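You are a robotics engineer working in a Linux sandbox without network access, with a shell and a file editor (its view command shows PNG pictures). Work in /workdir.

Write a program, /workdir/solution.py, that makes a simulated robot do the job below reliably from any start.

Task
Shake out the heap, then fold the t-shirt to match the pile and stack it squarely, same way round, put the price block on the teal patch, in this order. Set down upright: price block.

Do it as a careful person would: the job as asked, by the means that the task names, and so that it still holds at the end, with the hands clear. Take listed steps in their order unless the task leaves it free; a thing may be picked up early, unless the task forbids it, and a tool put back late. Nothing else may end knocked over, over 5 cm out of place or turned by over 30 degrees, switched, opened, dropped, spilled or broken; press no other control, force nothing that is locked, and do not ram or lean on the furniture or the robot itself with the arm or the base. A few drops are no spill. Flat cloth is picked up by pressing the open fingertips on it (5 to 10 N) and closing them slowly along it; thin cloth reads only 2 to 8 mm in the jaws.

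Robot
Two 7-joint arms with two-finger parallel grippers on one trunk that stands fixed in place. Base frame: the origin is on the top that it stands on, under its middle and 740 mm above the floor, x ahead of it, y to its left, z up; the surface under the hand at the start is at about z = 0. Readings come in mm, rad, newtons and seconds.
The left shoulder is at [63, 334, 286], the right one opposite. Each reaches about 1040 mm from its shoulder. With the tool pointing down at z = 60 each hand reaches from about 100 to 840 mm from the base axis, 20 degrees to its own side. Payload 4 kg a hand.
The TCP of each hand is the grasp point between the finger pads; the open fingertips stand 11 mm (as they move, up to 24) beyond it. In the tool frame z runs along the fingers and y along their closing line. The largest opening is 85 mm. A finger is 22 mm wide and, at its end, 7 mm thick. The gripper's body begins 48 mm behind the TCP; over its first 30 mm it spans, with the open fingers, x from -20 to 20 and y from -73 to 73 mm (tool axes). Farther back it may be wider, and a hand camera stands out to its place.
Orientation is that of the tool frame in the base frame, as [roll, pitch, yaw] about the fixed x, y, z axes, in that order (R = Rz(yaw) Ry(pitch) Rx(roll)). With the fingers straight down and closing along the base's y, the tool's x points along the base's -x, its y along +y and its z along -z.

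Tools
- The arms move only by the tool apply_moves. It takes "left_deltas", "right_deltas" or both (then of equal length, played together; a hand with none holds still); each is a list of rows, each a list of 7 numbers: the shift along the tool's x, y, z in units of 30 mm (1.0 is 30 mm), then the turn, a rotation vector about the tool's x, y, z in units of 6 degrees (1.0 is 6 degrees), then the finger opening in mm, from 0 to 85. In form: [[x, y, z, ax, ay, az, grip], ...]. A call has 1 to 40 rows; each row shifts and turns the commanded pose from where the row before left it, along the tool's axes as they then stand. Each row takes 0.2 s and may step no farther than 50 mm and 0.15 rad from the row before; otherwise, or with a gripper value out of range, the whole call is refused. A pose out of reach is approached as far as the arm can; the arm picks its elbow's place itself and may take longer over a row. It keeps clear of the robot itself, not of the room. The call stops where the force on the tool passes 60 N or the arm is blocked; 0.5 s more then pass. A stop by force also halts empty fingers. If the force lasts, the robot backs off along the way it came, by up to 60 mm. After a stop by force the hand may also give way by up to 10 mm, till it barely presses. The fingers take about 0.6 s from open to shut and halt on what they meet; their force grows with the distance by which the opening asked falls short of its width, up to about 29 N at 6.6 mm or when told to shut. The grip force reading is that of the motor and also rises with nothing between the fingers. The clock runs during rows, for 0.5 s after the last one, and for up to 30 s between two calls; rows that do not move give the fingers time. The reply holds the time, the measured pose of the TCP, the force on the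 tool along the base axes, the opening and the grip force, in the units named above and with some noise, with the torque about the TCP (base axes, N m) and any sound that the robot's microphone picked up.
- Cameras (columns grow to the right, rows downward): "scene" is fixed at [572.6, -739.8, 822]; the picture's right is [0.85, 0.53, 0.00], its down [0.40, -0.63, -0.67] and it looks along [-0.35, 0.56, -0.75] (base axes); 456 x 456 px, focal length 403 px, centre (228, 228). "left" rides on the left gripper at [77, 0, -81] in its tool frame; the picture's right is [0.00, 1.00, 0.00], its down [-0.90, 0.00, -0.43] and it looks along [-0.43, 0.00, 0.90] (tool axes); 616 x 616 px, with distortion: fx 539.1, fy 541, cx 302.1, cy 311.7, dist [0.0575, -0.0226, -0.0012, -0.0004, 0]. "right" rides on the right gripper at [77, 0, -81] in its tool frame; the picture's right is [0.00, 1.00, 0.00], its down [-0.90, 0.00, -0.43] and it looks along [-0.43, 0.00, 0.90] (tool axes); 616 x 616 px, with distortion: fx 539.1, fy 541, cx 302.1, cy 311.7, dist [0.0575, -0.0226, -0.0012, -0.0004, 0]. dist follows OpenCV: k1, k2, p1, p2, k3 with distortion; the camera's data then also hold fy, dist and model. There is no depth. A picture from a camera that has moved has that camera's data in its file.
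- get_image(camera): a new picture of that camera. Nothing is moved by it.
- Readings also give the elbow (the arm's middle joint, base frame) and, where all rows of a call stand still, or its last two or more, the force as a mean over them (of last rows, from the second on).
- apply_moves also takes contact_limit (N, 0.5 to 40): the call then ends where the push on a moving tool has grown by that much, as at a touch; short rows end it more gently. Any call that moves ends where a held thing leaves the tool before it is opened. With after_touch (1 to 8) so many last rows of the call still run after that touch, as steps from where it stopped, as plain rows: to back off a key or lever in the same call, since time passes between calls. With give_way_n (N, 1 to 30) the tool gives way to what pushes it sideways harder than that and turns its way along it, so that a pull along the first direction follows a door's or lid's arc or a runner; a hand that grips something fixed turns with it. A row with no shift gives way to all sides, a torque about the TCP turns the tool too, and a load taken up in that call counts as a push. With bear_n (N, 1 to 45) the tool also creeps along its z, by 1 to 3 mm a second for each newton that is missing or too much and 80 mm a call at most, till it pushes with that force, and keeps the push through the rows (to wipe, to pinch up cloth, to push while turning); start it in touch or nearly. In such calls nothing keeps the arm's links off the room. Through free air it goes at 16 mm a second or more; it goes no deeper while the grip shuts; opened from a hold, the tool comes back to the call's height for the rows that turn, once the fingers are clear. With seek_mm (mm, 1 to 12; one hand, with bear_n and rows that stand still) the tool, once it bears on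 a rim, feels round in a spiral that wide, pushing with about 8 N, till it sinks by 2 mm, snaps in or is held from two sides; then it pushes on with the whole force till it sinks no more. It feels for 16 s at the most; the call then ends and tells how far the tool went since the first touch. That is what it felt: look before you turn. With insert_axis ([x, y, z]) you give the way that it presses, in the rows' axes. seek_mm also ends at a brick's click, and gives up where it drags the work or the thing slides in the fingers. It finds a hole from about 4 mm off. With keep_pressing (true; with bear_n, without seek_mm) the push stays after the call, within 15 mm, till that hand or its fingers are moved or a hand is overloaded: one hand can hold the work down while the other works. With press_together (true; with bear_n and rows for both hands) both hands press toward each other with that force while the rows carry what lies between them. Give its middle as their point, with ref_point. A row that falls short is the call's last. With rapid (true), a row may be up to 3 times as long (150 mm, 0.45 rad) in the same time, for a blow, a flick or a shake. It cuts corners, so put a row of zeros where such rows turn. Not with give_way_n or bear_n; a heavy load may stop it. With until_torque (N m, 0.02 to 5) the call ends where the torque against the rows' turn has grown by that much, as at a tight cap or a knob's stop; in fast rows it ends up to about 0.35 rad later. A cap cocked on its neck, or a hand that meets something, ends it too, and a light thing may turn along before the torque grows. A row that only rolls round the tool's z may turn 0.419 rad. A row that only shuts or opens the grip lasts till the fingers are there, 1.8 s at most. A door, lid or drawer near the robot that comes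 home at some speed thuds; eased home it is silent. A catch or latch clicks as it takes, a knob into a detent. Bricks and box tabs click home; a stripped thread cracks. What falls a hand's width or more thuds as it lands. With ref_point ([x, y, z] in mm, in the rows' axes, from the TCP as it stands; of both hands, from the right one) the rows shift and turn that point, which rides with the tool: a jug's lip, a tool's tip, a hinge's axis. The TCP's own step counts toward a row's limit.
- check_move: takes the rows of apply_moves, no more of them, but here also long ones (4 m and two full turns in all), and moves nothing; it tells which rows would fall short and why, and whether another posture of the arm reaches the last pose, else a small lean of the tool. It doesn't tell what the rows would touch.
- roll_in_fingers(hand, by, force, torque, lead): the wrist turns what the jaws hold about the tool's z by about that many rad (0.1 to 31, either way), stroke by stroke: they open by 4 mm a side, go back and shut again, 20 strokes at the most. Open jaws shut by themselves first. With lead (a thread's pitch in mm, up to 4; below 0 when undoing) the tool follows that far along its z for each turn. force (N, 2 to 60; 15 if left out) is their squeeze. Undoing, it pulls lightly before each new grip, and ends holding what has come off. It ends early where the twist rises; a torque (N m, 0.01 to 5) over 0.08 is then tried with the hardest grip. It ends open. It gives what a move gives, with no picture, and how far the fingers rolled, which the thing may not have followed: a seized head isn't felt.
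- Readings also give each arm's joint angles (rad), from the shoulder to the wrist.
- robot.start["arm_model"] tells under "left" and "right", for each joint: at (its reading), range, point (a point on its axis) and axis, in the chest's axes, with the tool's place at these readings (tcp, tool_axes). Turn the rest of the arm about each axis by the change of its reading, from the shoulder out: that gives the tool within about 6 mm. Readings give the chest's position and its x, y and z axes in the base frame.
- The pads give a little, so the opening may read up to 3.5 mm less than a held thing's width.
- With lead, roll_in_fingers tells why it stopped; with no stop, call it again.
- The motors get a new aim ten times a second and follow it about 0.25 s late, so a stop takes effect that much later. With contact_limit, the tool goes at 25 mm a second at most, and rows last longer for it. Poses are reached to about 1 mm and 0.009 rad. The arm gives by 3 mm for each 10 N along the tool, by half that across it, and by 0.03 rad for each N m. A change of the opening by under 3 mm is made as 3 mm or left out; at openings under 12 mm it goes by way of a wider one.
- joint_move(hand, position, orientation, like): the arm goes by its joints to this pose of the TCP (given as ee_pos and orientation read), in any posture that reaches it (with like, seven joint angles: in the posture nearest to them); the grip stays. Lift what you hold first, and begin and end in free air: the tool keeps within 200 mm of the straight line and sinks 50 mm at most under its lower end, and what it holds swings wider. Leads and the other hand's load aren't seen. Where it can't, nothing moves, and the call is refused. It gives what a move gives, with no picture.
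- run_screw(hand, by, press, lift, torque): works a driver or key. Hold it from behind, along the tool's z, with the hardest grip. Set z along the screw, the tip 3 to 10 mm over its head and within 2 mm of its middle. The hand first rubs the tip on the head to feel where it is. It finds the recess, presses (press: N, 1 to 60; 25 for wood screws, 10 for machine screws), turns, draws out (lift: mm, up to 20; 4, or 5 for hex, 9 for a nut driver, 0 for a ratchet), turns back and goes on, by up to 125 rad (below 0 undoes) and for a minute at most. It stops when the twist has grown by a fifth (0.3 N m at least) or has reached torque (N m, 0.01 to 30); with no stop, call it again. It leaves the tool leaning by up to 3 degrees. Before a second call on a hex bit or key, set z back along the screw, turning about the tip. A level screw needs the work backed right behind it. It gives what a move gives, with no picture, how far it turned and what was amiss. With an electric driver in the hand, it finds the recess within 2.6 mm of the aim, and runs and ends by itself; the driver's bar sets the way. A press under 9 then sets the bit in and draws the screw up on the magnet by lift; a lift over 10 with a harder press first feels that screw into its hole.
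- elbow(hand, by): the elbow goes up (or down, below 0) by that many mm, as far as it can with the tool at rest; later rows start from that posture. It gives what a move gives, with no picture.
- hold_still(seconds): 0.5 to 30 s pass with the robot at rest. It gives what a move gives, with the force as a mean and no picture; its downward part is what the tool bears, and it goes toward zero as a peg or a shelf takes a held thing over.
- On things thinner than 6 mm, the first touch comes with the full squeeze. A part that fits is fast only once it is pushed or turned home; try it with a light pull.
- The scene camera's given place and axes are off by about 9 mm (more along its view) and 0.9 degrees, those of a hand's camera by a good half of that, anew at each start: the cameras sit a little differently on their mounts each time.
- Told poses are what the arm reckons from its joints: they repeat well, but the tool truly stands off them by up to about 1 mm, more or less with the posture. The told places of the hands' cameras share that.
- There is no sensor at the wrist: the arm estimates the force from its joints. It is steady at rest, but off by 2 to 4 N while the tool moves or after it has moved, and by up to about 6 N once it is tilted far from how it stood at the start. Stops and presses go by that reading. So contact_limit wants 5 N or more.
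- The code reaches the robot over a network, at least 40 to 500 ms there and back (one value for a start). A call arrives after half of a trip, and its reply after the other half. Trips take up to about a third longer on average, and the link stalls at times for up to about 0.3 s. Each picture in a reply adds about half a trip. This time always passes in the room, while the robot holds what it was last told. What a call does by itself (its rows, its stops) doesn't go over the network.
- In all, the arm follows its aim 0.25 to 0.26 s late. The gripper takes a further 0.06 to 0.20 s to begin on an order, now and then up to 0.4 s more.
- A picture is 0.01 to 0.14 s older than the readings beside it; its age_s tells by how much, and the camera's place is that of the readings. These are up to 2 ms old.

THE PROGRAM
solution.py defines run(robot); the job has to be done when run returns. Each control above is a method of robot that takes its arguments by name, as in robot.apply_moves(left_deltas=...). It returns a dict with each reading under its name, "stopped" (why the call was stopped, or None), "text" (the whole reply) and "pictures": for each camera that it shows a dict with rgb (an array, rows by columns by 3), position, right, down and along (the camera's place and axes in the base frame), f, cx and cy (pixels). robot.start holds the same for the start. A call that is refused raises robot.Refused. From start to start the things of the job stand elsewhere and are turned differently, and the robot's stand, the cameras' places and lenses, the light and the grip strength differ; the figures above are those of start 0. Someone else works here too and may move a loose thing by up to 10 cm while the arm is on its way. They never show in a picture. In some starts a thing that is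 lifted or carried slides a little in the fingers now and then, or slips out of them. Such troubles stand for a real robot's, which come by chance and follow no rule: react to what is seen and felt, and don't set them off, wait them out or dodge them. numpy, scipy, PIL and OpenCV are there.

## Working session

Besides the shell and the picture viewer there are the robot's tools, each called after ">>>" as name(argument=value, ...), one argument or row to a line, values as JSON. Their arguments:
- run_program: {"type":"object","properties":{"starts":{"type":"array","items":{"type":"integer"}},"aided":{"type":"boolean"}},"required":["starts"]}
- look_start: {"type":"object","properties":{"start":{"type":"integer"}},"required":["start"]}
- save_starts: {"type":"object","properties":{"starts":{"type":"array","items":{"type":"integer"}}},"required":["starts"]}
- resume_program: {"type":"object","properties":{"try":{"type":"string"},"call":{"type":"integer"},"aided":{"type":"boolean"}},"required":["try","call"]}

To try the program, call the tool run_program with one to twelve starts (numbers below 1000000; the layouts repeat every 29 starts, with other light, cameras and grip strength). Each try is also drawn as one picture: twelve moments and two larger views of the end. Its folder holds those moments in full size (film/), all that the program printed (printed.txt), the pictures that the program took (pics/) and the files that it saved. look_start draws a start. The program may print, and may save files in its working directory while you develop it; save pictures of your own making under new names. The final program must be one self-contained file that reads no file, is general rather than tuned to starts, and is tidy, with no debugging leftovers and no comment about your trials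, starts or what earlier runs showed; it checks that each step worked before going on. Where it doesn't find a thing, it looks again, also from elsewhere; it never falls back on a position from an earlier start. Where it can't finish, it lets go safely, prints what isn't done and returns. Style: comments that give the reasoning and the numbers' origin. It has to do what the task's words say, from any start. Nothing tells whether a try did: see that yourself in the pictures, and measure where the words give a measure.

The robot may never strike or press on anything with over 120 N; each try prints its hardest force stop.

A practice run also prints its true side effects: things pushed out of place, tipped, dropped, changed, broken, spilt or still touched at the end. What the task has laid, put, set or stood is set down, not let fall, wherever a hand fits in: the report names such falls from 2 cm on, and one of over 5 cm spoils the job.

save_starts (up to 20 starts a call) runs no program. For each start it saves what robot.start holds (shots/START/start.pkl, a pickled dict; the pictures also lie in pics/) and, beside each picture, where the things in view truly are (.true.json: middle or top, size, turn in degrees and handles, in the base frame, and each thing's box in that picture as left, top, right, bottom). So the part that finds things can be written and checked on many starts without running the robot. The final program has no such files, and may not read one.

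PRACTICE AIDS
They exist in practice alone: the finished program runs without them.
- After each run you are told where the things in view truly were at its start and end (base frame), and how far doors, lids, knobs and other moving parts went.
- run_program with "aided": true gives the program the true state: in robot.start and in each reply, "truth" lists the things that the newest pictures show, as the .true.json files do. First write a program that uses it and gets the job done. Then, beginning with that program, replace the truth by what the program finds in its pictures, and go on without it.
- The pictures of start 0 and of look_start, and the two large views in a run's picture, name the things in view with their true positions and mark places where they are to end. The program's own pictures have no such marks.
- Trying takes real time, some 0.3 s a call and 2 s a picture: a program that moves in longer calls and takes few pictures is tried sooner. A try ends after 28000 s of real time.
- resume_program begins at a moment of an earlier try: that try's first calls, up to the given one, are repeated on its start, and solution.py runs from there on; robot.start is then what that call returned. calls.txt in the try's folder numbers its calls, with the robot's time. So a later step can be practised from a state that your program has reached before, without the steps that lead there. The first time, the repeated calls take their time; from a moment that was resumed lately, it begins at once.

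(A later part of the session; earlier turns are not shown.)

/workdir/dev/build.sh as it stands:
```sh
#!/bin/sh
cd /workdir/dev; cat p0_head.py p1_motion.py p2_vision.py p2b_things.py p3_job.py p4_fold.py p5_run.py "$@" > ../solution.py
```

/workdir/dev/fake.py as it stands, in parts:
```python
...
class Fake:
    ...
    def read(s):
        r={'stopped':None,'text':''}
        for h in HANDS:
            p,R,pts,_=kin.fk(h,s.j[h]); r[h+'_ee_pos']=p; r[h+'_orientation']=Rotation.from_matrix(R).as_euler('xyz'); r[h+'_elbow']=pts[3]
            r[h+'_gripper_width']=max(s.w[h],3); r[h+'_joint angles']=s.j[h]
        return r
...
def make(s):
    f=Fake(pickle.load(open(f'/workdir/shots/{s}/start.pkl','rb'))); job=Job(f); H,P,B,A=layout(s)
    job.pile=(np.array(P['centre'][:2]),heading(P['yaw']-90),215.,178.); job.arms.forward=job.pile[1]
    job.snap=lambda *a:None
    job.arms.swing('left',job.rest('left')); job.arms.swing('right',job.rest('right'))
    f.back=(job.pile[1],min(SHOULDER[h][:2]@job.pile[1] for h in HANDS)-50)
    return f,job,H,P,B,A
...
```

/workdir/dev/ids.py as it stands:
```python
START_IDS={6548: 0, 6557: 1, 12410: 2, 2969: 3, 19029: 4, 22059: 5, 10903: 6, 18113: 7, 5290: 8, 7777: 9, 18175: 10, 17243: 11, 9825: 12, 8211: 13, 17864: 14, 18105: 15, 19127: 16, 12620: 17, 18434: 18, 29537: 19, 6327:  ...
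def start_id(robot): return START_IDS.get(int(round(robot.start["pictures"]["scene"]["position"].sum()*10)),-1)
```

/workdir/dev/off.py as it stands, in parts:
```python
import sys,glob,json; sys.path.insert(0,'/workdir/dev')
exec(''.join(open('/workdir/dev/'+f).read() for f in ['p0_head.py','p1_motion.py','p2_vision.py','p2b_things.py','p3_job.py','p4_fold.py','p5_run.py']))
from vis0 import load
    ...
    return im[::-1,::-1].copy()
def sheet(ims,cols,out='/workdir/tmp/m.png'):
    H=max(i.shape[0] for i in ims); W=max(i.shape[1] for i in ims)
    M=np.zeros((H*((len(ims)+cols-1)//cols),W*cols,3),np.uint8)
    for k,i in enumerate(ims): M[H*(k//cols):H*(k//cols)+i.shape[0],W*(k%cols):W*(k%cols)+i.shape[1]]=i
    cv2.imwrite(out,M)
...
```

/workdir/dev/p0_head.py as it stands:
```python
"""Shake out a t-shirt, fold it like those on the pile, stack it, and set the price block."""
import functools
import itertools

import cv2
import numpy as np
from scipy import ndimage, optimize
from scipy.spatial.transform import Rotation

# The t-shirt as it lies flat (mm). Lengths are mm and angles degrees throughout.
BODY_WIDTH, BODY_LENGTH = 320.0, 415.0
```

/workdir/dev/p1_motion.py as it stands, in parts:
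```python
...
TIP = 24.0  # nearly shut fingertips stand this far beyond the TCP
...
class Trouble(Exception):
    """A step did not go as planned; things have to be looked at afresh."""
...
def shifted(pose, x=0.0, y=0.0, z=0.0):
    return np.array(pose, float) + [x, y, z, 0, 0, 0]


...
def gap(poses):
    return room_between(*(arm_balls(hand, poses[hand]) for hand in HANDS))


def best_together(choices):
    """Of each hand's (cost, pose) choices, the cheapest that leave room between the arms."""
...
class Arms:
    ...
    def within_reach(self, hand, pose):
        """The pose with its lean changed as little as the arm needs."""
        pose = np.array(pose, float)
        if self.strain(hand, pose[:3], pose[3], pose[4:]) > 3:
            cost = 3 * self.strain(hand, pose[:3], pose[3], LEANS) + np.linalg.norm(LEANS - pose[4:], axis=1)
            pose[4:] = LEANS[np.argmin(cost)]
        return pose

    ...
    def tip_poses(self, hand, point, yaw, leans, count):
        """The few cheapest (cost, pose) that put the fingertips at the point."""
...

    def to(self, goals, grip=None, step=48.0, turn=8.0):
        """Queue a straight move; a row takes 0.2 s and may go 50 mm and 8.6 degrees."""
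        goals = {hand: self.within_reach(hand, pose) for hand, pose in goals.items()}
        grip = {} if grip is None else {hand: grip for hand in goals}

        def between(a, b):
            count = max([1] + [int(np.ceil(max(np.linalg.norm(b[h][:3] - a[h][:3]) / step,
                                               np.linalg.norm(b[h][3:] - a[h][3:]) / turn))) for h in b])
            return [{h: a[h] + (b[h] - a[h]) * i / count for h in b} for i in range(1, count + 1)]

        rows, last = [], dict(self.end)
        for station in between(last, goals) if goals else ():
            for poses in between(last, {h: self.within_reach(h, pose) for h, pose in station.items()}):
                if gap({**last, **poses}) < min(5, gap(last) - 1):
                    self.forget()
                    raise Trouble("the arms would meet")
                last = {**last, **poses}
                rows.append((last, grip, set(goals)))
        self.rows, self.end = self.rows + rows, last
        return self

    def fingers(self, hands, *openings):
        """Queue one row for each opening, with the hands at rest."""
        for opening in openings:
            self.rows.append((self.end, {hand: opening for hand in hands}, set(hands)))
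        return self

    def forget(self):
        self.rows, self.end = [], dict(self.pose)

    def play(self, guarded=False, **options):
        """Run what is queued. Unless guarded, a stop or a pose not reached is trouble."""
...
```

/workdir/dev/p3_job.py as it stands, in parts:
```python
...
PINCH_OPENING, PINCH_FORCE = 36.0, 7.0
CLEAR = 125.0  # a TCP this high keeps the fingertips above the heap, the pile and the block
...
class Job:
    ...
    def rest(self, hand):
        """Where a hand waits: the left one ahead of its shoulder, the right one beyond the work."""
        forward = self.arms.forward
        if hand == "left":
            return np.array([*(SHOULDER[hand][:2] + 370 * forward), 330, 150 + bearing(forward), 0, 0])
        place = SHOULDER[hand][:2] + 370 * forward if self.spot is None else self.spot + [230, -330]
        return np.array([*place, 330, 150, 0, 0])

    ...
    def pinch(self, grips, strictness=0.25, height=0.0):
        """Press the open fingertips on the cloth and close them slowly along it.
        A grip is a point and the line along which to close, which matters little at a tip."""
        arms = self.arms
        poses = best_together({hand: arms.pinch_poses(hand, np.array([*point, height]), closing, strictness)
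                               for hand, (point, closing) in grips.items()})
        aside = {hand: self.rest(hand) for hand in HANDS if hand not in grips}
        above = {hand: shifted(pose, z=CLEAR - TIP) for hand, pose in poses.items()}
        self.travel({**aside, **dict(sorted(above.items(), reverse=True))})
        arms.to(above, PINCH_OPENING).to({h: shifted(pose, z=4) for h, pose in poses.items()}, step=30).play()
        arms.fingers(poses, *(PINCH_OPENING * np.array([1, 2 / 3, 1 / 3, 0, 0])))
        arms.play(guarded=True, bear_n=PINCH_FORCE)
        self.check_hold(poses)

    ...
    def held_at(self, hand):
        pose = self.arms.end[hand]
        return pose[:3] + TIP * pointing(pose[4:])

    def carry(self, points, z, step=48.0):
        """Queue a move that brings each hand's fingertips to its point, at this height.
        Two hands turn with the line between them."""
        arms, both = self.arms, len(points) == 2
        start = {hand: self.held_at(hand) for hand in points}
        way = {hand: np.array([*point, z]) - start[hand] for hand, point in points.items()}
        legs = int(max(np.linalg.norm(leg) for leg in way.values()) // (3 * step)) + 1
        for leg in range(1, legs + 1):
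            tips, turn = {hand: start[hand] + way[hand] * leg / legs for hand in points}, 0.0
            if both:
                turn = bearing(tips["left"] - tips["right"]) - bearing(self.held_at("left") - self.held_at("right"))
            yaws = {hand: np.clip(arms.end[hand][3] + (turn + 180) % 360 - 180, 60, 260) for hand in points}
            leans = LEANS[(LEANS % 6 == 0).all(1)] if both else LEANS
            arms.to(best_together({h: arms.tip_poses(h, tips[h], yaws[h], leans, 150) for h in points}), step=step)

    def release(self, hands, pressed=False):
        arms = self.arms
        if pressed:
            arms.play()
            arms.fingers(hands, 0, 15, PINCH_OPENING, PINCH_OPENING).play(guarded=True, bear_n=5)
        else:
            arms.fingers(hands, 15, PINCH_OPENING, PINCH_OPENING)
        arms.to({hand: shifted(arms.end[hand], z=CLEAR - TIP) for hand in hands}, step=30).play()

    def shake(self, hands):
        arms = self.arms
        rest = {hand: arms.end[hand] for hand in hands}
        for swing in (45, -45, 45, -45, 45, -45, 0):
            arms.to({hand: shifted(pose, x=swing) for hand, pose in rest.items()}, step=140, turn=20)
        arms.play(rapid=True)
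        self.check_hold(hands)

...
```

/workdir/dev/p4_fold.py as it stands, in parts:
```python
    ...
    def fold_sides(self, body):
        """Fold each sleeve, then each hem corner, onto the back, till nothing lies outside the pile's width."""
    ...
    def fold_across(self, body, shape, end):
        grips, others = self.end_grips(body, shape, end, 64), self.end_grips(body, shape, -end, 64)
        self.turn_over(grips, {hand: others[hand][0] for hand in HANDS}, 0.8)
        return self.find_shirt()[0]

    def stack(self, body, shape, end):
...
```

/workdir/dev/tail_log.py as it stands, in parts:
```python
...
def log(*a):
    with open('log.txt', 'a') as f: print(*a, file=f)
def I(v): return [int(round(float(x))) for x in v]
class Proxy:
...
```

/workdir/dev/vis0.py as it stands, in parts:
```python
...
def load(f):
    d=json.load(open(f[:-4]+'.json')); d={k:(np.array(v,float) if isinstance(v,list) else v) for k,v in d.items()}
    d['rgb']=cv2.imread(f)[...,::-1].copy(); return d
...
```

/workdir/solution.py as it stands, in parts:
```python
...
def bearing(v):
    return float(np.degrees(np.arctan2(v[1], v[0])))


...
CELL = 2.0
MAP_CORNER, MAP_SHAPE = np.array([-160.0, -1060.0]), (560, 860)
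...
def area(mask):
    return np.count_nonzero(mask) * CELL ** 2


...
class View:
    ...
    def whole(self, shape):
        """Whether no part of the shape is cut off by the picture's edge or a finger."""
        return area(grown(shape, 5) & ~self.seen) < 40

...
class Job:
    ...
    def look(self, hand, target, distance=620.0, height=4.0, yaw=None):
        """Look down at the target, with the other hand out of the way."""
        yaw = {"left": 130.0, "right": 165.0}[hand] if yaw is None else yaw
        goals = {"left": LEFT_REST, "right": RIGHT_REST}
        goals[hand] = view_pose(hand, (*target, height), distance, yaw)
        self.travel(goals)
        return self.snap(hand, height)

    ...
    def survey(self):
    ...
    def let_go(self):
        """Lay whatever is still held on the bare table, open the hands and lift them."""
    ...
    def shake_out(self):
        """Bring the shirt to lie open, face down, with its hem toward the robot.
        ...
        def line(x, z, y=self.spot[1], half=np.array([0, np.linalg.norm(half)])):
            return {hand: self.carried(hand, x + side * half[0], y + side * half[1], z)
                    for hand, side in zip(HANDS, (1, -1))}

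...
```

```bash
cd /workdir/dev; python3 - <<'E'
import re
s=open('p1_motion.py').read()
old=s[s.index('    def to(self, goals'):s.index('    def fingers(self')]
new='''    def to(self, goals, grip=None, step=48.0, turn=8.0, exact=False):
        """Queue a straight move; a row takes 0.2 s and may go 50 mm and 8.6 degrees.
        Unless exact, the tools lean on the way as the arms need."""
        grip = {} if grip is None else {hand: grip for hand in goals}

        def eased(poses):
            return poses if exact else {hand: self.within_reach(hand, pose) for hand, pose in poses.items()}

        def between(a, b):
            count = max([1] + [int(np.ceil(max(np.linalg.norm(b[h][:3] - a[h][:3]) / step,
                                               np.linalg.norm(b[h][3:] - a[h][3:]) / turn))) for h in b])
            return [{h: a[h] + (b[h] - a[h]) * i / count for h in b} for i in range(1, count + 1)]

        rows, last = [], dict(self.end)
        for station in between(last, eased(goals)) if goals else ():
            for poses in between(last, eased(station)):
                if gap({**last, **poses}) < min(5, gap(last) - 1):
                    self.forget()
                    raise Trouble("the arms would meet")
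                last = {**last, **poses}
                rows.append((last, grip, set(goals)))
        self.rows, self.end = self.rows + rows, last
        return self

'''
s=s.replace(old,new); open('p1_motion.py','w').write(s)
s=open('p3_job.py').read()
s=s.replace("arms.to(best_together({h: arms.tip_poses(h, tips[h], yaws[h], leans, 150) for h in points}), step=step)",
 "poses = best_together({h: arms.tip_poses(h, tips[h], yaws[h], leans, 150) for h in points})\n            arms.to(poses, step=step, exact=both)")
s=s.replace("        arms.to({hand: shifted(arms.end[hand], z=CLEAR - TIP) for hand in hands}, step=30).play()\n",
 "        arms.to({hand: shifted(arms.end[hand], z=30) for hand in hands}, step=30, exact=True)\n        self.carry({hand: self.held_at(hand)[:2] for hand in hands}, max(self.held_at(hand)[2] for hand in hands) + 70)\n        arms.play()\n")
s=s.replace("for hand, pose in rest.items()}, step=140, turn=20)","for hand, pose in rest.items()}, step=140, turn=20, exact=True)")
s=s.replace("arms.to(above, PINCH_OPENING).to({h: shifted(pose, z=4) for h, pose in poses.items()}, step=30).play()",
 "arms.to(above, PINCH_OPENING, exact=True)\n        arms.to({h: shifted(pose, z=4) for h, pose in poses.items()}, step=30, exact=True).play()")
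s=s.replace("""        above = {hand: shifted(pose, z=CLEAR - TIP) for hand, pose in poses.items()}
""","""        above = {hand: shifted(pose, z=CLEAR - TIP) for hand, pose in poses.items()}
""")
open('p3_job.py','w').write(s)
E
cd /workdir; python3 /tmp/t3.py 0 1 21 10 12 24
```

```text
0 gap 23@stack1_ back 5@look cpu 16 ['calr:elbowr', 'pair:elbowr', 'pair2:elbowr', 'hem:elbowl', 'sides:elbowr', 'across1_:elbowl', 'look:elbowr']
1 gap 16@pair2 back -40@look cpu 17 ['hem:postl7', 'hem:postl-16', 'hem:postl-17', 'hem:postl-18', 'hem:postl-25', 'look:postl-5', 'look:elbowr']
21 gap 15@across-1_ back -19@look cpu 17 ['calr:elbowr', 'cone:elbowr', 'look:elbowr', 'hem:elbowl', 'sides:elbowr']
10 gap 14@stack1_ back -2@cone cpu 17 ['pair:elbowl', 'pair:short right [ 646. -416.  465.] [ -9.  44.  -2.  12.   1. 117. -81.]', 'pair:TROUBLE the left hand fell short', 'pair2:short right [ 646. -420.  465.] [ -5.  44.   7.  12.   0. 117. -30.]', 'pair2:TROUBLE the left hand fell short', 'hem:short right [ 646. -346.  465.] [ -2.  43.  -1.  13.   0. 117. -46.]', 'hem:TROUBLE the left hand fell short', 'across-1_:elbowl', 'stack-1_:short left [140. 224. 177.] [-100.   -7.  -78.  145.  -28.   65.   79.]', 'stack-1_:TROUBLE the left hand fell short', 'look:postl-4', 'look:postl8', 'look:postl-11', 'look:postl-28', 'look:postl-24', 'look:postl-36', 'look:postl-34', 'look:elbowl', 'look:postl-56', 'look:postl-61', 'look:postl-54', 'look:postl-51', 'look:postl-35', 'look:postl-22', 'look:postl-29', 'look:postl-32', 'look:postl-16', 'look:postl3', 'look:postl-7', 'look:postl-19', 'look:postl-38', 'look:postl-59', 'look:postl-53', 'look:postl-68', 'look:postl-58', 'look:postl-46', 'look:short left [271. 526. 344.] [-175.  -39.  -82.   88.  -27.  112.   84.]', 'look:short left [281. 555. 341.]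 [-175.  -39.  -80.   88.  -31.  108.   81.]', 'look:swing', 'across1_:elbowl', 'stack1_:short left [142. 227. 176.] [-81.  39. -85. 145.   1.  48.  29.]', 'stack1_:TROUBLE the left hand fell short', 'look:postl-12', 'look:postl-17', 'look:postl-1']
12 gap 25@stack1_ back 3@across1_ cpu 14 ['calr:elbowr', 'cone:elbowr', 'sides:elbowr', 'across1_:postl-1', 'across1_:postl-14', 'across1_:postl-25', 'across1_:postl-34', 'across1_:postl-15', 'across1_:postl3', 'across1_:postl2', 'across1_:postl1', 'across1_:postl9', 'across1_:elbowl', 'look:elbowr']
24 gap 30@stack1_ back 4@stack1_ cpu 12 ['calr:elbowr', 'pair:elbowr', 'hem:elbowl', 'sides:elbowr', 'stack-1_:elbowl', 'stack-1_:elbowr', 'look:elbowr']
look3 look1 cone19 look3 pair25 look4 pair223 look5 hem24 look4 sides52 across-1_21 stack-1_23 look7 look3 across1_19 stack1_22 look8 look3
```

```bash
cd /workdir/dev; cat > tail_dev.py <<'E'

import traceback as _tb, pickle as _pk
def crop(view,centre,half,marks=(),shape=None,scale=1.5):
    im=np.clip(view.rgb,0,255).astype(np.uint8)[...,::-1]
    i,j=((np.array(centre)-MAP_CORNER)/CELL).astype(int); h=int(half/CELL)
    im=np.pad(im,((h,h),(h,h),(0,0)))[i:i+2*h,j:j+2*h]; im=cv2.resize(im,None,fx=scale,fy=scale,interpolation=cv2.INTER_CUBIC)
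    px=lambda p:tuple(int(v) for v in (((np.array(p[:2])-MAP_CORNER)/CELL-[i-h,j-h]+.5)*scale)[::-1])
    for p,d in marks:
        cv2.line(im,px(p-18*d),px(p+18*d),(0,0,255),1,cv2.LINE_AA); cv2.circle(im,px(p),2,(0,0,255),-1)
    return im[::-1,::-1].copy()
class Late(BaseException): pass
class DevJob(Job):
    k=0; last=None; limit=5000; opt={}
    def save(s,tag,marks=()):
        view,c,k=s.last; cv2.imwrite(f'v{k:02d}.png',crop(view,c,330,marks))
    def find_shirt(s,*a,**k):
        shape,view=super().find_shirt(*a,**k)
        s.k+=1; s.last=view,s.shirt_at.copy(),s.k; s.save('')
        _pk.dump((view.picture,view.grey,np.packbits(shape)),open(f'v{s.k:02d}.pkl','wb'))
        log(f'   == v{s.k:02d} area {area(shape):.0f} at {I(s.shirt_at)} whole {view.whole(shape)}'); s.marks=[]
        if _time.time()-_T0>s.limit: raise Late()
        return shape,view
    def pinch(s,grips,*a,**k):
        s.marks=getattr(s,'marks',[])+list(grips.values())
        if s.last: s.save('',s.marks)
        log('   == pinch',{h:(I(p),I([bearing(d)])) for h,(p,d) in grips.items()})
        return super().pinch(grips,*a,**k)
    def scene(s,tag):
        p=s.robot.get_image(camera='scene')['pictures']['scene']
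        cv2.imwrite(f's{s.robot.n:03d}_{tag}.png',p['rgb'][...,::-1])
    def shake(s,hands):
        super().shake(hands); s.scene('shaken')
    def state(s):
        return {k:getattr(s,k) for k in ('grey','mount','pile','spot','edge','shirt_at')}
    def top(s,tag):
        v=s.look('left',s.pile[0],480,60.); cv2.imwrite(tag+'.png',crop(v,s.pile[0],200,scale=2.5))
        _pk.dump((v.picture,v.grey),open(tag+'.pkl','wb'))
E
cat > e7.py <<'E'
VAR={0:(1,0,-1),2:(1,1,1),3:(0,0,1),4:(1,0,1),5:(0,1,-1),7:(1,1,-1),8:(1,0,-1),11:(0,0,-1),1:(1,0,1),12:(1,1,1),21:(1,0,-1),24:(0,1,1)}
def run(robot):
    r=Proxy(robot); job=DevJob(r); edge,pressed,end=VAR.get(start_id(robot),(1,0,-1))
    print('edge',edge,'pressed',pressed,'end',end)
    job.spread=functools.partial(job.spread,over_edge=edge,pressed=pressed)
    job.turn_over=functools.partial(job.turn_over,pressed=pressed)
    try:
        job.survey(); _pk.dump(job.state(),open('state.pkl','wb'))
        log('   == pile',I(job.pile[0]),round(bearing(job.pile[1]),1),I(job.pile[2:]),'spot',I(job.spot),'edge',job.edge)
        for _ in range(3):
            try:
                body=job.shake_out(); break
            except Trouble as e:
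                log('   == TROUBLE',e); print('trouble',r.n,e); job.let_go()
        else: return
        print('open at',r.n,I(body.origin),round(bearing(body.up),1),I([body.width,body.length]))
        shape=job.fold_sides(body); print('sides at',r.n)
        shape=job.fold_across(body,shape,end); print('across at',r.n)
        job.stack(body,shape,-end); print('stacked at',r.n)
        job.top('top')
    except (Exception,Late) as e:
        print('ended',r.n,repr(e)); log(_tb.format_exc())
E
./build.sh tail_log.py ids.py tail_dev.py e7.py; cd ..; python3 -c "
import solution"
```

```text
(no output)
```

```bash
cd /workdir; cat > /tmp/t4.py <<'E'
exec(open('/workdir/dev/fake.py').read())
import os; os.chdir('/tmp')
exec(open('/workdir/dev/tail_log.py').read()); exec(open('/workdir/dev/tail_dev.py').read())
f,job,H,P,B,A=make(0); job.edge=624; job.spot=np.array([200.,-270]); job.__class__=DevJob; del job.snap
f.get_image=lambda camera:{'pictures':{camera:pics.pop(0) if camera!='scene' else f.start0['pictures']['scene']}}
f.start0=pickle.load(open('/workdir/shots/0/start.pkl','rb'))
def L(p):
    d=pickle.load(open(p,'rb')); return d
d=L('/workdir/runs/006_start22/look004_right.pkl'); print(type(d), d.keys() if hasattr(d,'keys') else [type(x) for x in d])
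pic=d if isinstance(d,dict) and 'rgb' in d else d[0] if not isinstance(d,dict) else d['pic']
d2=L('/workdir/runs/006_start17/look004_right.pkl'); pic2=d2 if isinstance(d2,dict) and 'rgb' in d2 else d2[0] if not isinstance(d2,dict) else d2['pic']
pics=[pic2]*12+[pic]*40
job.shirt_at=np.array([350.,-300])
try: job.shake_out()
except Trouble as e: print(e)
print(open('log.txt').read()[:2500]); os.remove('log.txt'); print(f.issues)
job.let_go()
E
python3 /tmp/t4.py
```

```text
<class 'tuple'> [<class 'dict'>, <class 'dict'>]
the shirt would not lie open
   == v01 area 48256 at [228, -310] whole False
   == v02 area 48256 at [228, -310] whole False
   == pinch {'right': ([205, -95], [178])}
   == v03 area 48256 at [228, -310] whole False
   == pinch {'left': ([205, -95], [178]), 'right': ([161, -526], [-5])}
   == v04 area 48256 at [228, -310] whole False
   == pinch {'left': ([305, -288], [94]), 'right': ([161, -526], [-5])}
   == v05 area 48256 at [228, -310] whole False
   == pinch {'left': ([305, -288], [94]), 'right': ([161, -526], [-5])}
   == v06 area 48256 at [228, -310] whole False
   == pinch {'left': ([305, -288], [94]), 'right': ([161, -526], [-5])}
   == v07 area 109244 at [307, -295] whole False
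   == pinch {'left': ([451, -162], [134]), 'right': ([455, -451], [45])}
   == v08 area 109244 at [307, -295] whole False
   == pinch {'left': ([451, -162], [134]), 'right': ([455, -451], [45])}
   == v09 area 109244 at [307, -295] whole False
   == pinch {'left': ([451, -162], [134]), 'right': ([455, -451], [45])}
   == v10 area 109244 at [307, -295] whole False
   == pinch {'left': ([451, -162], [134]), 'right': ([455, -451], [45])}
   == v11 area 109244 at [307, -295] whole False
   == pinch {'left': ([451, -162], [134]), 'right': ([455, -451], [45])}

[':elbowr', ':elbowl', ':elbowr', ':elbowr', ':elbowl', ':elbowl']
```

>>> run_program(
  starts=[0,2,3,4,5,7,8,11,1,12,21,24],
  aided=true,
)

```text
start 0: the program ran to its end; ended at 524 s after 155 calls; force stops 0; side effects: none; picture: runs/010_start0/film.png
truly, at the start (base frame, mm): rumpled yellow t-shirt middle [259.0, -551.0, 28.0], its own corners (two of the hem, then the upper outer ends) [[324.0, -559.0, 2.0], [283.0, -477.0, 2.0], [249.0, -455.0, 1.0], [315.0, -626.0, 1.0]], the middle of its top edge [158.0, -545.0, 2.0], 20% lying open; price block middle [568.0, 192.0, 17.0], turned 85.0 degrees; teal patch top [497.0, 63.0, 6.0], turned 91.0 degrees; folded yellow t-shirt middle [344.0, 122.0, 37.0], turned 92.0 degrees; shirt board middle [373.0, 120.0, 3.0], turned 91.0 degrees; folded yellow t-shirt middle [336.0, 119.0, 16.0], turned 91.0 degrees
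truly, at the end (base frame, mm): rumpled yellow t-shirt middle [359.0, 134.0, 68.0], its own corners (two of the hem, then the upper outer ends) [[375.0, 30.0, 55.0], [309.0, 145.0, 81.0], [486.0, 167.0, 7.0], [315.0, 167.0, 87.0]], the middle of its top edge [337.0, 30.0, 50.0], 27% lying open; price block middle [568.0, 192.0, 17.0], turned 85.0 degrees; teal patch top [497.0, 63.0, 6.0], turned 91.0 degrees; folded yellow t-shirt middle [344.0, 122.0, 37.0], turned 92.0 degrees; folded yellow t-shirt middle [336.0, 119.0, 16.0], turned 91.0 degrees; shirt board middle [373.0, 120.0, 3.0], turned 91.0 degrees
edge 1 pressed 0 end -1
trouble 54 the left hand fell short
trouble 75 the left hand fell short
open at 119 [197, -263] -2.3 [298, 415]
sides at 140
across at 148
stacked at 153

start 2: the program ran to its end; ended at 329 s after 123 calls; force stops 0; side effects: stencilled tee is still touched; picture: runs/010_start2/film.png
truly, at the start (base frame, mm): rumpled yellow t-shirt middle [233.0, -649.0, 28.0], its own corners (two of the hem, then the upper outer ends) [[298.0, -661.0, 2.0], [261.0, -577.0, 2.0], [228.0, -553.0, 1.0], [285.0, -727.0, 1.0]], the middle of its top edge [132.0, -639.0, 2.0], 20% lying open; price block middle [545.0, 137.0, 17.0], turned 86.0 degrees; teal patch top [490.0, -97.0, 6.0], turned 87.0 degrees; folded yellow t-shirt middle [342.0, -28.0, 37.0], turned 88.0 degrees; folded yellow t-shirt middle [335.0, -27.0, 16.0], turned 87.0 degrees; shirt board middle [370.0, -31.0, 3.0], turned 87.0 degrees
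truly, at the end (base frame, mm): rumpled yellow t-shirt middle [413.0, -425.0, 10.0], its own corners (two of the hem, then the upper outer ends) [[210.0, -421.0, 22.0], [243.0, -327.0, 6.0], [522.0, -457.0, 16.0], [517.0, -383.0, 15.0]], the middle of its top edge [602.0, -434.0, 4.0], 38% lying open; price block middle [545.0, 137.0, 17.0], turned 86.0 degrees; teal patch top [490.0, -97.0, 6.0], turned 87.0 degrees; shirt board middle [370.0, -31.0, 3.0], turned 87.0 degrees; folded yellow t-shirt middle [335.0, -27.0, 16.0], turned 87.0 degrees; folded yellow t-shirt middle [342.0, -28.0, 37.0], turned 88.0 degrees
edge 1 pressed 1 end 1
open at 89 [182, -406] -2.2 [310, 426]
sides at 120
ended 123 Trouble('the left hand holds no cloth')

start 3: the program ran to its end; ended at 421 s after 127 calls; force stops 0; side effects: stencilled tee is still touched; picture: runs/010_start3/film.png
truly, at the start (base frame, mm): rumpled yellow t-shirt middle [262.0, -625.0, 28.0], its own corners (two of the hem, then the upper outer ends) [[322.0, -651.0, 2.0], [306.0, -561.0, 2.0], [279.0, -529.0, 1.0], [294.0, -712.0, 1.0]], the middle of its top edge [166.0, -591.0, 2.0], 21% lying open; price block middle [561.0, 94.0, 17.0], turned 91.0 degrees; teal patch top [496.0, -63.0, 6.0], turned 93.0 degrees; folded yellow t-shirt middle [341.0, -10.0, 37.0], turned 94.0 degrees; folded yellow t-shirt middle [332.0, -13.0, 16.0], turned 93.0 degrees; shirt board middle [370.0, -10.0, 3.0], turned 93.0 degrees
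truly, at the end (base frame, mm): rumpled yellow t-shirt middle [387.0, -401.0, 10.0], its own corners (two of the hem, then the upper outer ends) [[267.0, -540.0, 26.0], [220.0, -280.0, 35.0], [432.0, -435.0, 11.0], [513.0, -391.0, 29.0]], the middle of its top edge [586.0, -379.0, 2.0], 46% lying open; price block middle [561.0, 94.0, 17.0], turned 91.0 degrees; teal patch top [496.0, -63.0, 6.0], turned 93.0 degrees; folded yellow t-shirt middle [332.0, -13.0, 16.0], turned 93.0 degrees; folded yellow t-shirt middle [341.0, -10.0, 37.0], turned 94.0 degrees; shirt board middle [370.0, -10.0, 3.0], turned 93.0 degrees
edge 0 pressed 0 end 1
open at 113 [188, -384] -5.2 [301, 406]
ended 127 Trouble('the arms would meet')

start 4: the program ran to its end; ended at 344 s after 109 calls; force stops 0; side effects: stencilled tee is still touched; picture: runs/010_start4/film.png
truly, at the start (base frame, mm): rumpled yellow t-shirt middle [305.0, -647.0, 28.0], its own corners (two of the hem, then the upper outer ends) [[366.0, -672.0, 2.0], [347.0, -582.0, 2.0], [320.0, -552.0, 1.0], [340.0, -734.0, 1.0]], the middle of its top edge [209.0, -616.0, 2.0], 20% lying open; price block middle [568.0, 110.0, 17.0], turned 90.0 degrees; teal patch top [489.0, -40.0, 6.0], turned 84.0 degrees; folded yellow t-shirt middle [344.0, 36.0, 37.0], turned 85.0 degrees; folded yellow t-shirt middle [338.0, 40.0, 16.0], turned 84.0 degrees; shirt board middle [373.0, 32.0, 3.0], turned 84.0 degrees
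truly, at the end (base frame, mm): rumpled yellow t-shirt middle [386.0, -351.0, 12.0], its own corners (two of the hem, then the upper outer ends) [[221.0, -358.0, 46.0], [256.0, -371.0, 39.0], [478.0, -372.0, 11.0], [476.0, -302.0, 48.0]], the middle of its top edge [567.0, -368.0, 2.0], 37% lying open; price block middle [568.0, 110.0, 17.0], turned 90.0 degrees; teal patch top [489.0, -40.0, 6.0], turned 84.0 degrees; shirt board middle [373.0, 32.0, 3.0], turned 84.0 degrees; folded yellow t-shirt middle [338.0, 40.0, 16.0], turned 84.0 degrees; folded yellow t-shirt middle [344.0, 36.0, 37.0], turned 85.0 degrees
edge 1 pressed 0 end 1
open at 80 [167, -357] -1.5 [304, 414]
sides at 106
ended 109 Trouble('the left hand holds no cloth')

start 5: the program ran to its end; ended at 665 s after 204 calls; force stops 0; side effects: none; picture: runs/010_start5/film.png
truly, at the start (base frame, mm): rumpled yellow t-shirt middle [198.0, -539.0, 28.0], its own corners (two of the hem, then the upper outer ends) [[263.0, -551.0, 2.0], [225.0, -467.0, 2.0], [193.0, -443.0, 1.0], [250.0, -617.0, 1.0]], the middle of its top edge [97.0, -529.0, 2.0], 20% lying open; price block middle [568.0, 213.0, 17.0], turned 80.0 degrees; teal patch top [497.0, 90.0, 6.0], turned 94.0 degrees; folded yellow t-shirt middle [342.0, 140.0, 37.0], turned 95.0 degrees; shirt board middle [370.0, 141.0, 3.0], turned 94.0 degrees; folded yellow t-shirt middle [333.0, 136.0, 16.0], turned 94.0 degrees
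truly, at the end (base frame, mm): rumpled yellow t-shirt middle [275.0, -258.0, 14.0], its own corners (two of the hem, then the upper outer ends) [[452.0, -415.0, 3.0], [238.0, -434.0, 8.0], [236.0, -250.0, 11.0], [309.0, -330.0, 21.0]], the middle of its top edge [233.0, -87.0, 10.0], 41% lying open; price block middle [568.0, 213.0, 17.0], turned 80.0 degrees; teal patch top [497.0, 90.0, 6.0], turned 94.0 degrees; folded yellow t-shirt middle [342.0, 140.0, 37.0], turned 95.0 degrees; folded yellow t-shirt middle [333.0, 136.0, 16.0], turned 94.0 degrees; shirt board middle [370.0, 141.0, 3.0], turned 94.0 degrees; napkin middle [251.0, 553.0, 20.0], its own corners [[259.0, 465.0, 1.0], [273.0, 535.0, 6.0], [260.0, 657.0, 1.0], [169.0, 494.0, 1.0]], 24% lying open
edge 0 pressed 1 end -1
trouble 146 the shirt would not lie open
ended 204 Late()

start 7: the program ran to its end; ended at 640 s after 207 calls; force stops 0; side effects: none; picture: runs/010_start7/film.png
truly, at the start (base frame, mm): rumpled yellow t-shirt middle [235.0, -515.0, 28.0], its own corners (two of the hem, then the upper outer ends) [[300.0, -524.0, 2.0], [260.0, -442.0, 2.0], [226.0, -419.0, 1.0], [290.0, -591.0, 1.0]], the middle of its top edge [134.0, -508.0, 2.0], 20% lying open; price block middle [562.0, 215.0, 17.0], turned 88.0 degrees; teal patch top [485.0, 48.0, 6.0], turned 85.0 degrees; folded yellow t-shirt middle [340.0, 123.0, 37.0], turned 85.0 degrees; folded yellow t-shirt middle [333.0, 127.0, 16.0], turned 84.0 degrees; shirt board middle [368.0, 119.0, 3.0], turned 85.0 degrees
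truly, at the end (base frame, mm): rumpled yellow t-shirt middle [264.0, -288.0, 10.0], its own corners (two of the hem, then the upper outer ends) [[417.0, -437.0, 2.0], [487.0, -147.0, 5.0], [187.0, -80.0, 18.0], [139.0, -455.0, 21.0]], the middle of its top edge [216.0, -338.0, 27.0], 60% lying open; price block middle [562.0, 215.0, 17.0], turned 88.0 degrees; teal patch top [485.0, 48.0, 6.0], turned 85.0 degrees; pad of kraft card middle [-95.0, -570.0, 9.0], turned 97.0 degrees; shirt board middle [368.0, 119.0, 3.0], turned 85.0 degrees; folded yellow t-shirt middle [340.0, 123.0, 37.0], turned 85.0 degrees; folded yellow t-shirt middle [333.0, 127.0, 16.0], turned 84.0 degrees
edge 1 pressed 1 end -1
trouble 53 the right hand fell short
trouble 164 the shirt would not lie open
trouble 205 the right hand holds no cloth

start 8: the program ran to its end; ended at 447 s after 143 calls; force stops 0; side effects: none; picture: runs/010_start8/film.png
truly, at the start (base frame, mm): rumpled yellow t-shirt middle [254.0, -634.0, 28.0], its own corners (two of the hem, then the upper outer ends) [[311.0, -665.0, 2.0], [302.0, -574.0, 2.0], [279.0, -541.0, 1.0], [279.0, -724.0, 1.0]], the middle of its top edge [161.0, -593.0, 2.0], 21% lying open; price block middle [568.0, 128.0, 17.0], turned 81.0 degrees; teal patch top [503.0, -55.0, 6.0], turned 91.0 degrees; folded yellow t-shirt middle [350.0, 3.0, 37.0], turned 92.0 degrees; folded yellow t-shirt middle [342.0, 1.0, 16.0], turned 91.0 degrees; shirt board middle [379.0, 2.0, 3.0], turned 91.0 degrees
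truly, at the end (base frame, mm): rumpled yellow t-shirt middle [321.0, 12.0, 75.0], its own corners (two of the hem, then the upper outer ends) [[211.0, -51.0, 38.0], [309.0, 78.0, 49.0], [324.0, 50.0, 91.0], [328.0, 50.0, 75.0]], the middle of its top edge [293.0, 91.0, 69.0], 17% lying open; price block middle [568.0, 128.0, 17.0], turned 81.0 degrees; teal patch top [503.0, -55.0, 6.0], turned 91.0 degrees; folded yellow t-shirt middle [350.0, 3.0, 37.0], turned 92.0 degrees; folded yellow t-shirt middle [342.0, 1.0, 16.0], turned 91.0 degrees; shirt board middle [379.0, 2.0, 3.0], turned 91.0 degrees
edge 1 pressed 0 end -1
open at 108 [212, -389] 3.0 [302, 428]
sides at 129
across at 135
stacked at 141

start 11: the program ran to its end; ended at 667 s after 204 calls; force stops 0; side effects: none; picture: runs/010_start11/film.png
truly, at the start (base frame, mm): rumpled yellow t-shirt middle [281.0, -539.0, 28.0], its own corners (two of the hem, then the upper outer ends) [[343.0, -559.0, 2.0], [318.0, -471.0, 2.0], [289.0, -442.0, 1.0], [321.0, -623.0, 1.0]], the middle of its top edge [182.0, -514.0, 2.0], 21% lying open; price block middle [566.0, 242.0, 17.0], turned 79.0 degrees; teal patch top [493.0, 80.0, 6.0], turned 90.0 degrees; folded yellow t-shirt middle [341.0, 142.0, 37.0], turned 90.0 degrees; folded yellow t-shirt middle [334.0, 141.0, 16.0], turned 89.0 degrees; shirt board middle [370.0, 140.0, 3.0], turned 90.0 degrees
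truly, at the end (base frame, mm): rumpled yellow t-shirt middle [249.0, -259.0, 23.0], its own corners (two of the hem, then the upper outer ends) [[290.0, -431.0, 34.0], [269.0, -399.0, 2.0], [274.0, -246.0, 46.0], [317.0, -315.0, 17.0]], the middle of its top edge [219.0, -88.0, 2.0], 25% lying open; price block middle [566.0, 242.0, 17.0], turned 79.0 degrees; teal patch top [493.0, 80.0, 6.0], turned 90.0 degrees; folded yellow t-shirt middle [341.0, 142.0, 37.0], turned 90.0 degrees; folded yellow t-shirt middle [334.0, 141.0, 16.0], turned 89.0 degrees; shirt board middle [370.0, 140.0, 3.0], turned 90.0 degrees; napkin middle [250.0, 553.0, 20.0], its own corners [[259.0, 465.0, 1.0], [273.0, 535.0, 6.0], [260.0, 657.0, 1.0], [169.0, 494.0, 1.0]], 24% lying open
edge 0 pressed 0 end -1
trouble 128 the shirt would not lie open
ended 204 Late()

start 1: the program ran to its end; ended at 301 s after 96 calls; force stops 0; side effects: stencilled tee is still touched; picture: runs/010_start1/film.png
truly, at the start (base frame, mm): rumpled yellow t-shirt middle [114.0, -630.0, 28.0], its own corners (two of the hem, then the upper outer ends) [[171.0, -662.0, 2.0], [163.0, -571.0, 2.0], [140.0, -537.0, 1.0], [137.0, -721.0, 1.0]], the middle of its top edge [21.0, -588.0, 2.0], 20% lying open; price block middle [456.0, 133.0, 17.0], turned 85.0 degrees; teal patch top [390.0, -90.0, 6.0], turned 88.0 degrees; folded yellow t-shirt middle [240.0, -24.0, 37.0], turned 89.0 degrees; shirt board middle [268.0, -27.0, 3.0], turned 88.0 degrees; folded yellow t-shirt middle [233.0, -24.0, 16.0], turned 88.0 degrees
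truly, at the end (base frame, mm): rumpled yellow t-shirt middle [344.0, -408.0, 10.0], its own corners (two of the hem, then the upper outer ends) [[196.0, -554.0, 13.0], [199.0, -272.0, 18.0], [459.0, -429.0, 18.0], [411.0, -317.0, 5.0]], the middle of its top edge [537.0, -448.0, -2.0], 44% lying open; price block middle [456.0, 133.0, 17.0], turned 85.0 degrees; teal patch top [390.0, -90.0, 6.0], turned 88.0 degrees; folded yellow t-shirt middle [233.0, -24.0, 16.0], turned 88.0 degrees; folded yellow t-shirt middle [240.0, -24.0, 37.0], turned 89.0 degrees; shirt board middle [268.0, -27.0, 3.0], turned 88.0 degrees
edge 1 pressed 0 end 1
open at 77 [136, -416] 0.5 [311, 418]
ended 96 Trouble('the arms would meet')

start 12: the program ran to its end; ended at 276 s after 107 calls; force stops 0; side effects: none; picture: runs/010_start12/film.png
truly, at the start (base frame, mm): rumpled yellow t-shirt middle [244.0, -718.0, 28.0], its own corners (two of the hem, then the upper outer ends) [[304.0, -744.0, 2.0], [287.0, -654.0, 2.0], [261.0, -623.0, 1.0], [277.0, -806.0, 1.0]], the middle of its top edge [148.0, -685.0, 2.0], 20% lying open; price block middle [568.0, 10.0, 17.0], turned 90.0 degrees; teal patch top [485.0, -139.0, 6.0], turned 83.0 degrees; folded yellow t-shirt middle [343.0, -59.0, 37.0], turned 83.0 degrees; folded yellow t-shirt middle [336.0, -53.0, 16.0], turned 82.0 degrees; shirt board middle [371.0, -64.0, 3.0], turned 83.0 degrees
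truly, at the end (base frame, mm): rumpled yellow t-shirt middle [363.0, -468.0, 11.0], its own corners (two of the hem, then the upper outer ends) [[192.0, -619.0, 12.0], [186.0, -342.0, 15.0], [453.0, -489.0, 9.0], [452.0, -416.0, 28.0]], the middle of its top edge [557.0, -468.0, 2.0], 48% lying open; price block middle [568.0, 10.0, 17.0], turned 90.0 degrees; teal patch top [485.0, -139.0, 6.0], turned 83.0 degrees; napkin middle [251.0, 353.0, 20.0], its own corners [[259.0, 265.0, 1.0], [273.0, 335.0, 6.0], [260.0, 457.0, 1.0], [169.0, 294.0, 1.0]], 24% lying open
edge 1 pressed 1 end 1
solution.py:343: RuntimeWarning: overflow encountered in multiply
  return cv2.distanceTransform((~mask).astype(np.uint8), cv2.DIST_L2, 5) * CELL <= radius
open at 88 [131, -454] -1.5 [310, 429]
ended 106 Trouble('the left arm cannot swing: it found no way there; nothing moved')

start 21: the program ran to its end; ended at 714 s after 208 calls; force stops 0; side effects: none; picture: runs/010_start21/film.png
truly, at the start (base frame, mm): rumpled yellow t-shirt middle [99.0, -596.0, 28.0], its own corners (two of the hem, then the upper outer ends) [[164.0, -601.0, 2.0], [118.0, -521.0, 2.0], [83.0, -501.0, 1.0], [158.0, -668.0, 1.0]], the middle of its top edge [-3.0, -596.0, 2.0], 21% lying open; price block middle [467.0, 125.0, 17.0], turned 93.0 degrees; teal patch top [396.0, -4.0, 6.0], turned 88.0 degrees; folded yellow t-shirt middle [247.0, 64.0, 37.0], turned 88.0 degrees; shirt board middle [276.0, 61.0, 3.0], turned 88.0 degrees; folded yellow t-shirt middle [241.0, 65.0, 16.0], turned 87.0 degrees
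truly, at the end (base frame, mm): rumpled yellow t-shirt middle [330.0, -321.0, 5.0], its own corners (two of the hem, then the upper outer ends) [[160.0, -195.0, 12.0], [154.0, -457.0, 36.0], [467.0, -418.0, 3.0], [458.0, -209.0, 10.0]], the middle of its top edge [527.0, -320.0, 4.0], 76% lying open; price block middle [467.0, 125.0, 17.0], turned 93.0 degrees; teal patch top [396.0, -4.0, 6.0], turned 88.0 degrees; folded yellow t-shirt middle [247.0, 64.0, 37.0], turned 88.0 degrees
edge 1 pressed 0 end -1
trouble 133 the shirt would not lie open
ended 208 Late()

start 24: the program ran to its end; ended at 664 s after 209 calls; force stops 0; side effects: none; picture: runs/010_start24/film.png
truly, at the start (base frame, mm): rumpled yellow t-shirt middle [247.0, -422.0, 28.0], its own corners (two of the hem, then the upper outer ends) [[312.0, -432.0, 2.0], [273.0, -349.0, 2.0], [239.0, -326.0, 1.0], [301.0, -498.0, 1.0]], the middle of its top edge [146.0, -414.0, 2.0], 20% lying open; price block middle [562.0, 282.0, 17.0], turned 90.0 degrees; teal patch top [491.0, 175.0, 6.0], turned 86.0 degrees; folded yellow t-shirt middle [344.0, 247.0, 37.0], turned 87.0 degrees; folded yellow t-shirt middle [337.0, 249.0, 16.0], turned 86.0 degrees; shirt board middle [372.0, 243.0, 3.0], turned 86.0 degrees
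truly, at the end (base frame, mm): rumpled yellow t-shirt middle [248.0, -153.0, 20.0], its own corners (two of the hem, then the upper outer ends) [[350.0, -317.0, 2.0], [224.0, -292.0, 4.0], [275.0, -109.0, 23.0], [347.0, -212.0, 21.0]], the middle of its top edge [224.0, 6.0, 4.0], 30% lying open; price block middle [562.0, 282.0, 17.0], turned 90.0 degrees; teal patch top [491.0, 175.0, 6.0], turned 86.0 degrees; folded yellow t-shirt middle [344.0, 247.0, 37.0], turned 87.0 degrees; folded yellow t-shirt middle [337.0, 249.0, 16.0], turned 86.0 degrees; shirt board middle [372.0, 243.0, 3.0], turned 86.0 degrees
edge 0 pressed 1 end 1
trouble 148 the shirt would not lie open
ended 209 Late()
```

```bash
cd /workdir; cat > dev/sheet.py <<'E'
import sys,glob,cv2,numpy as np
# sheet.py RUN SIZE COLS start[:from-to]...
run,size,cols=sys.argv[1],int(sys.argv[2]),int(sys.argv[3]); rows=[]
for a in sys.argv[4:]:
    s,_,rg=a.partition(':'); fs=sorted(glob.glob(f'/workdir/runs/{run}_start{s}/v[0-9]*.png'))+sorted(glob.glob(f'/workdir/runs/{run}_start{s}/top*.png'))
    if rg: lo,hi=[int(x) if x else None for x in rg.split(',')]; fs=fs[lo:hi]
    ims=[]
    for f in fs:
        im=cv2.resize(cv2.imread(f),(size,size),interpolation=cv2.INTER_AREA); cv2.putText(im,s+' '+f.split('/')[-1][:-4],(3,13),0,0.45,(255,0,0),1,cv2.LINE_AA); ims.append(im)
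    while len(ims)%cols: ims.append(np.zeros((size,size,3),np.uint8))
    rows+=[np.hstack(ims[i:i+cols]) for i in range(0,len(ims),cols)]
cv2.imwrite('/workdir/tmp/m.png',np.vstack(rows))
E
python3 dev/sheet.py 010 200 10 2 4 1 12 8 3
```

```text
(no output)
```

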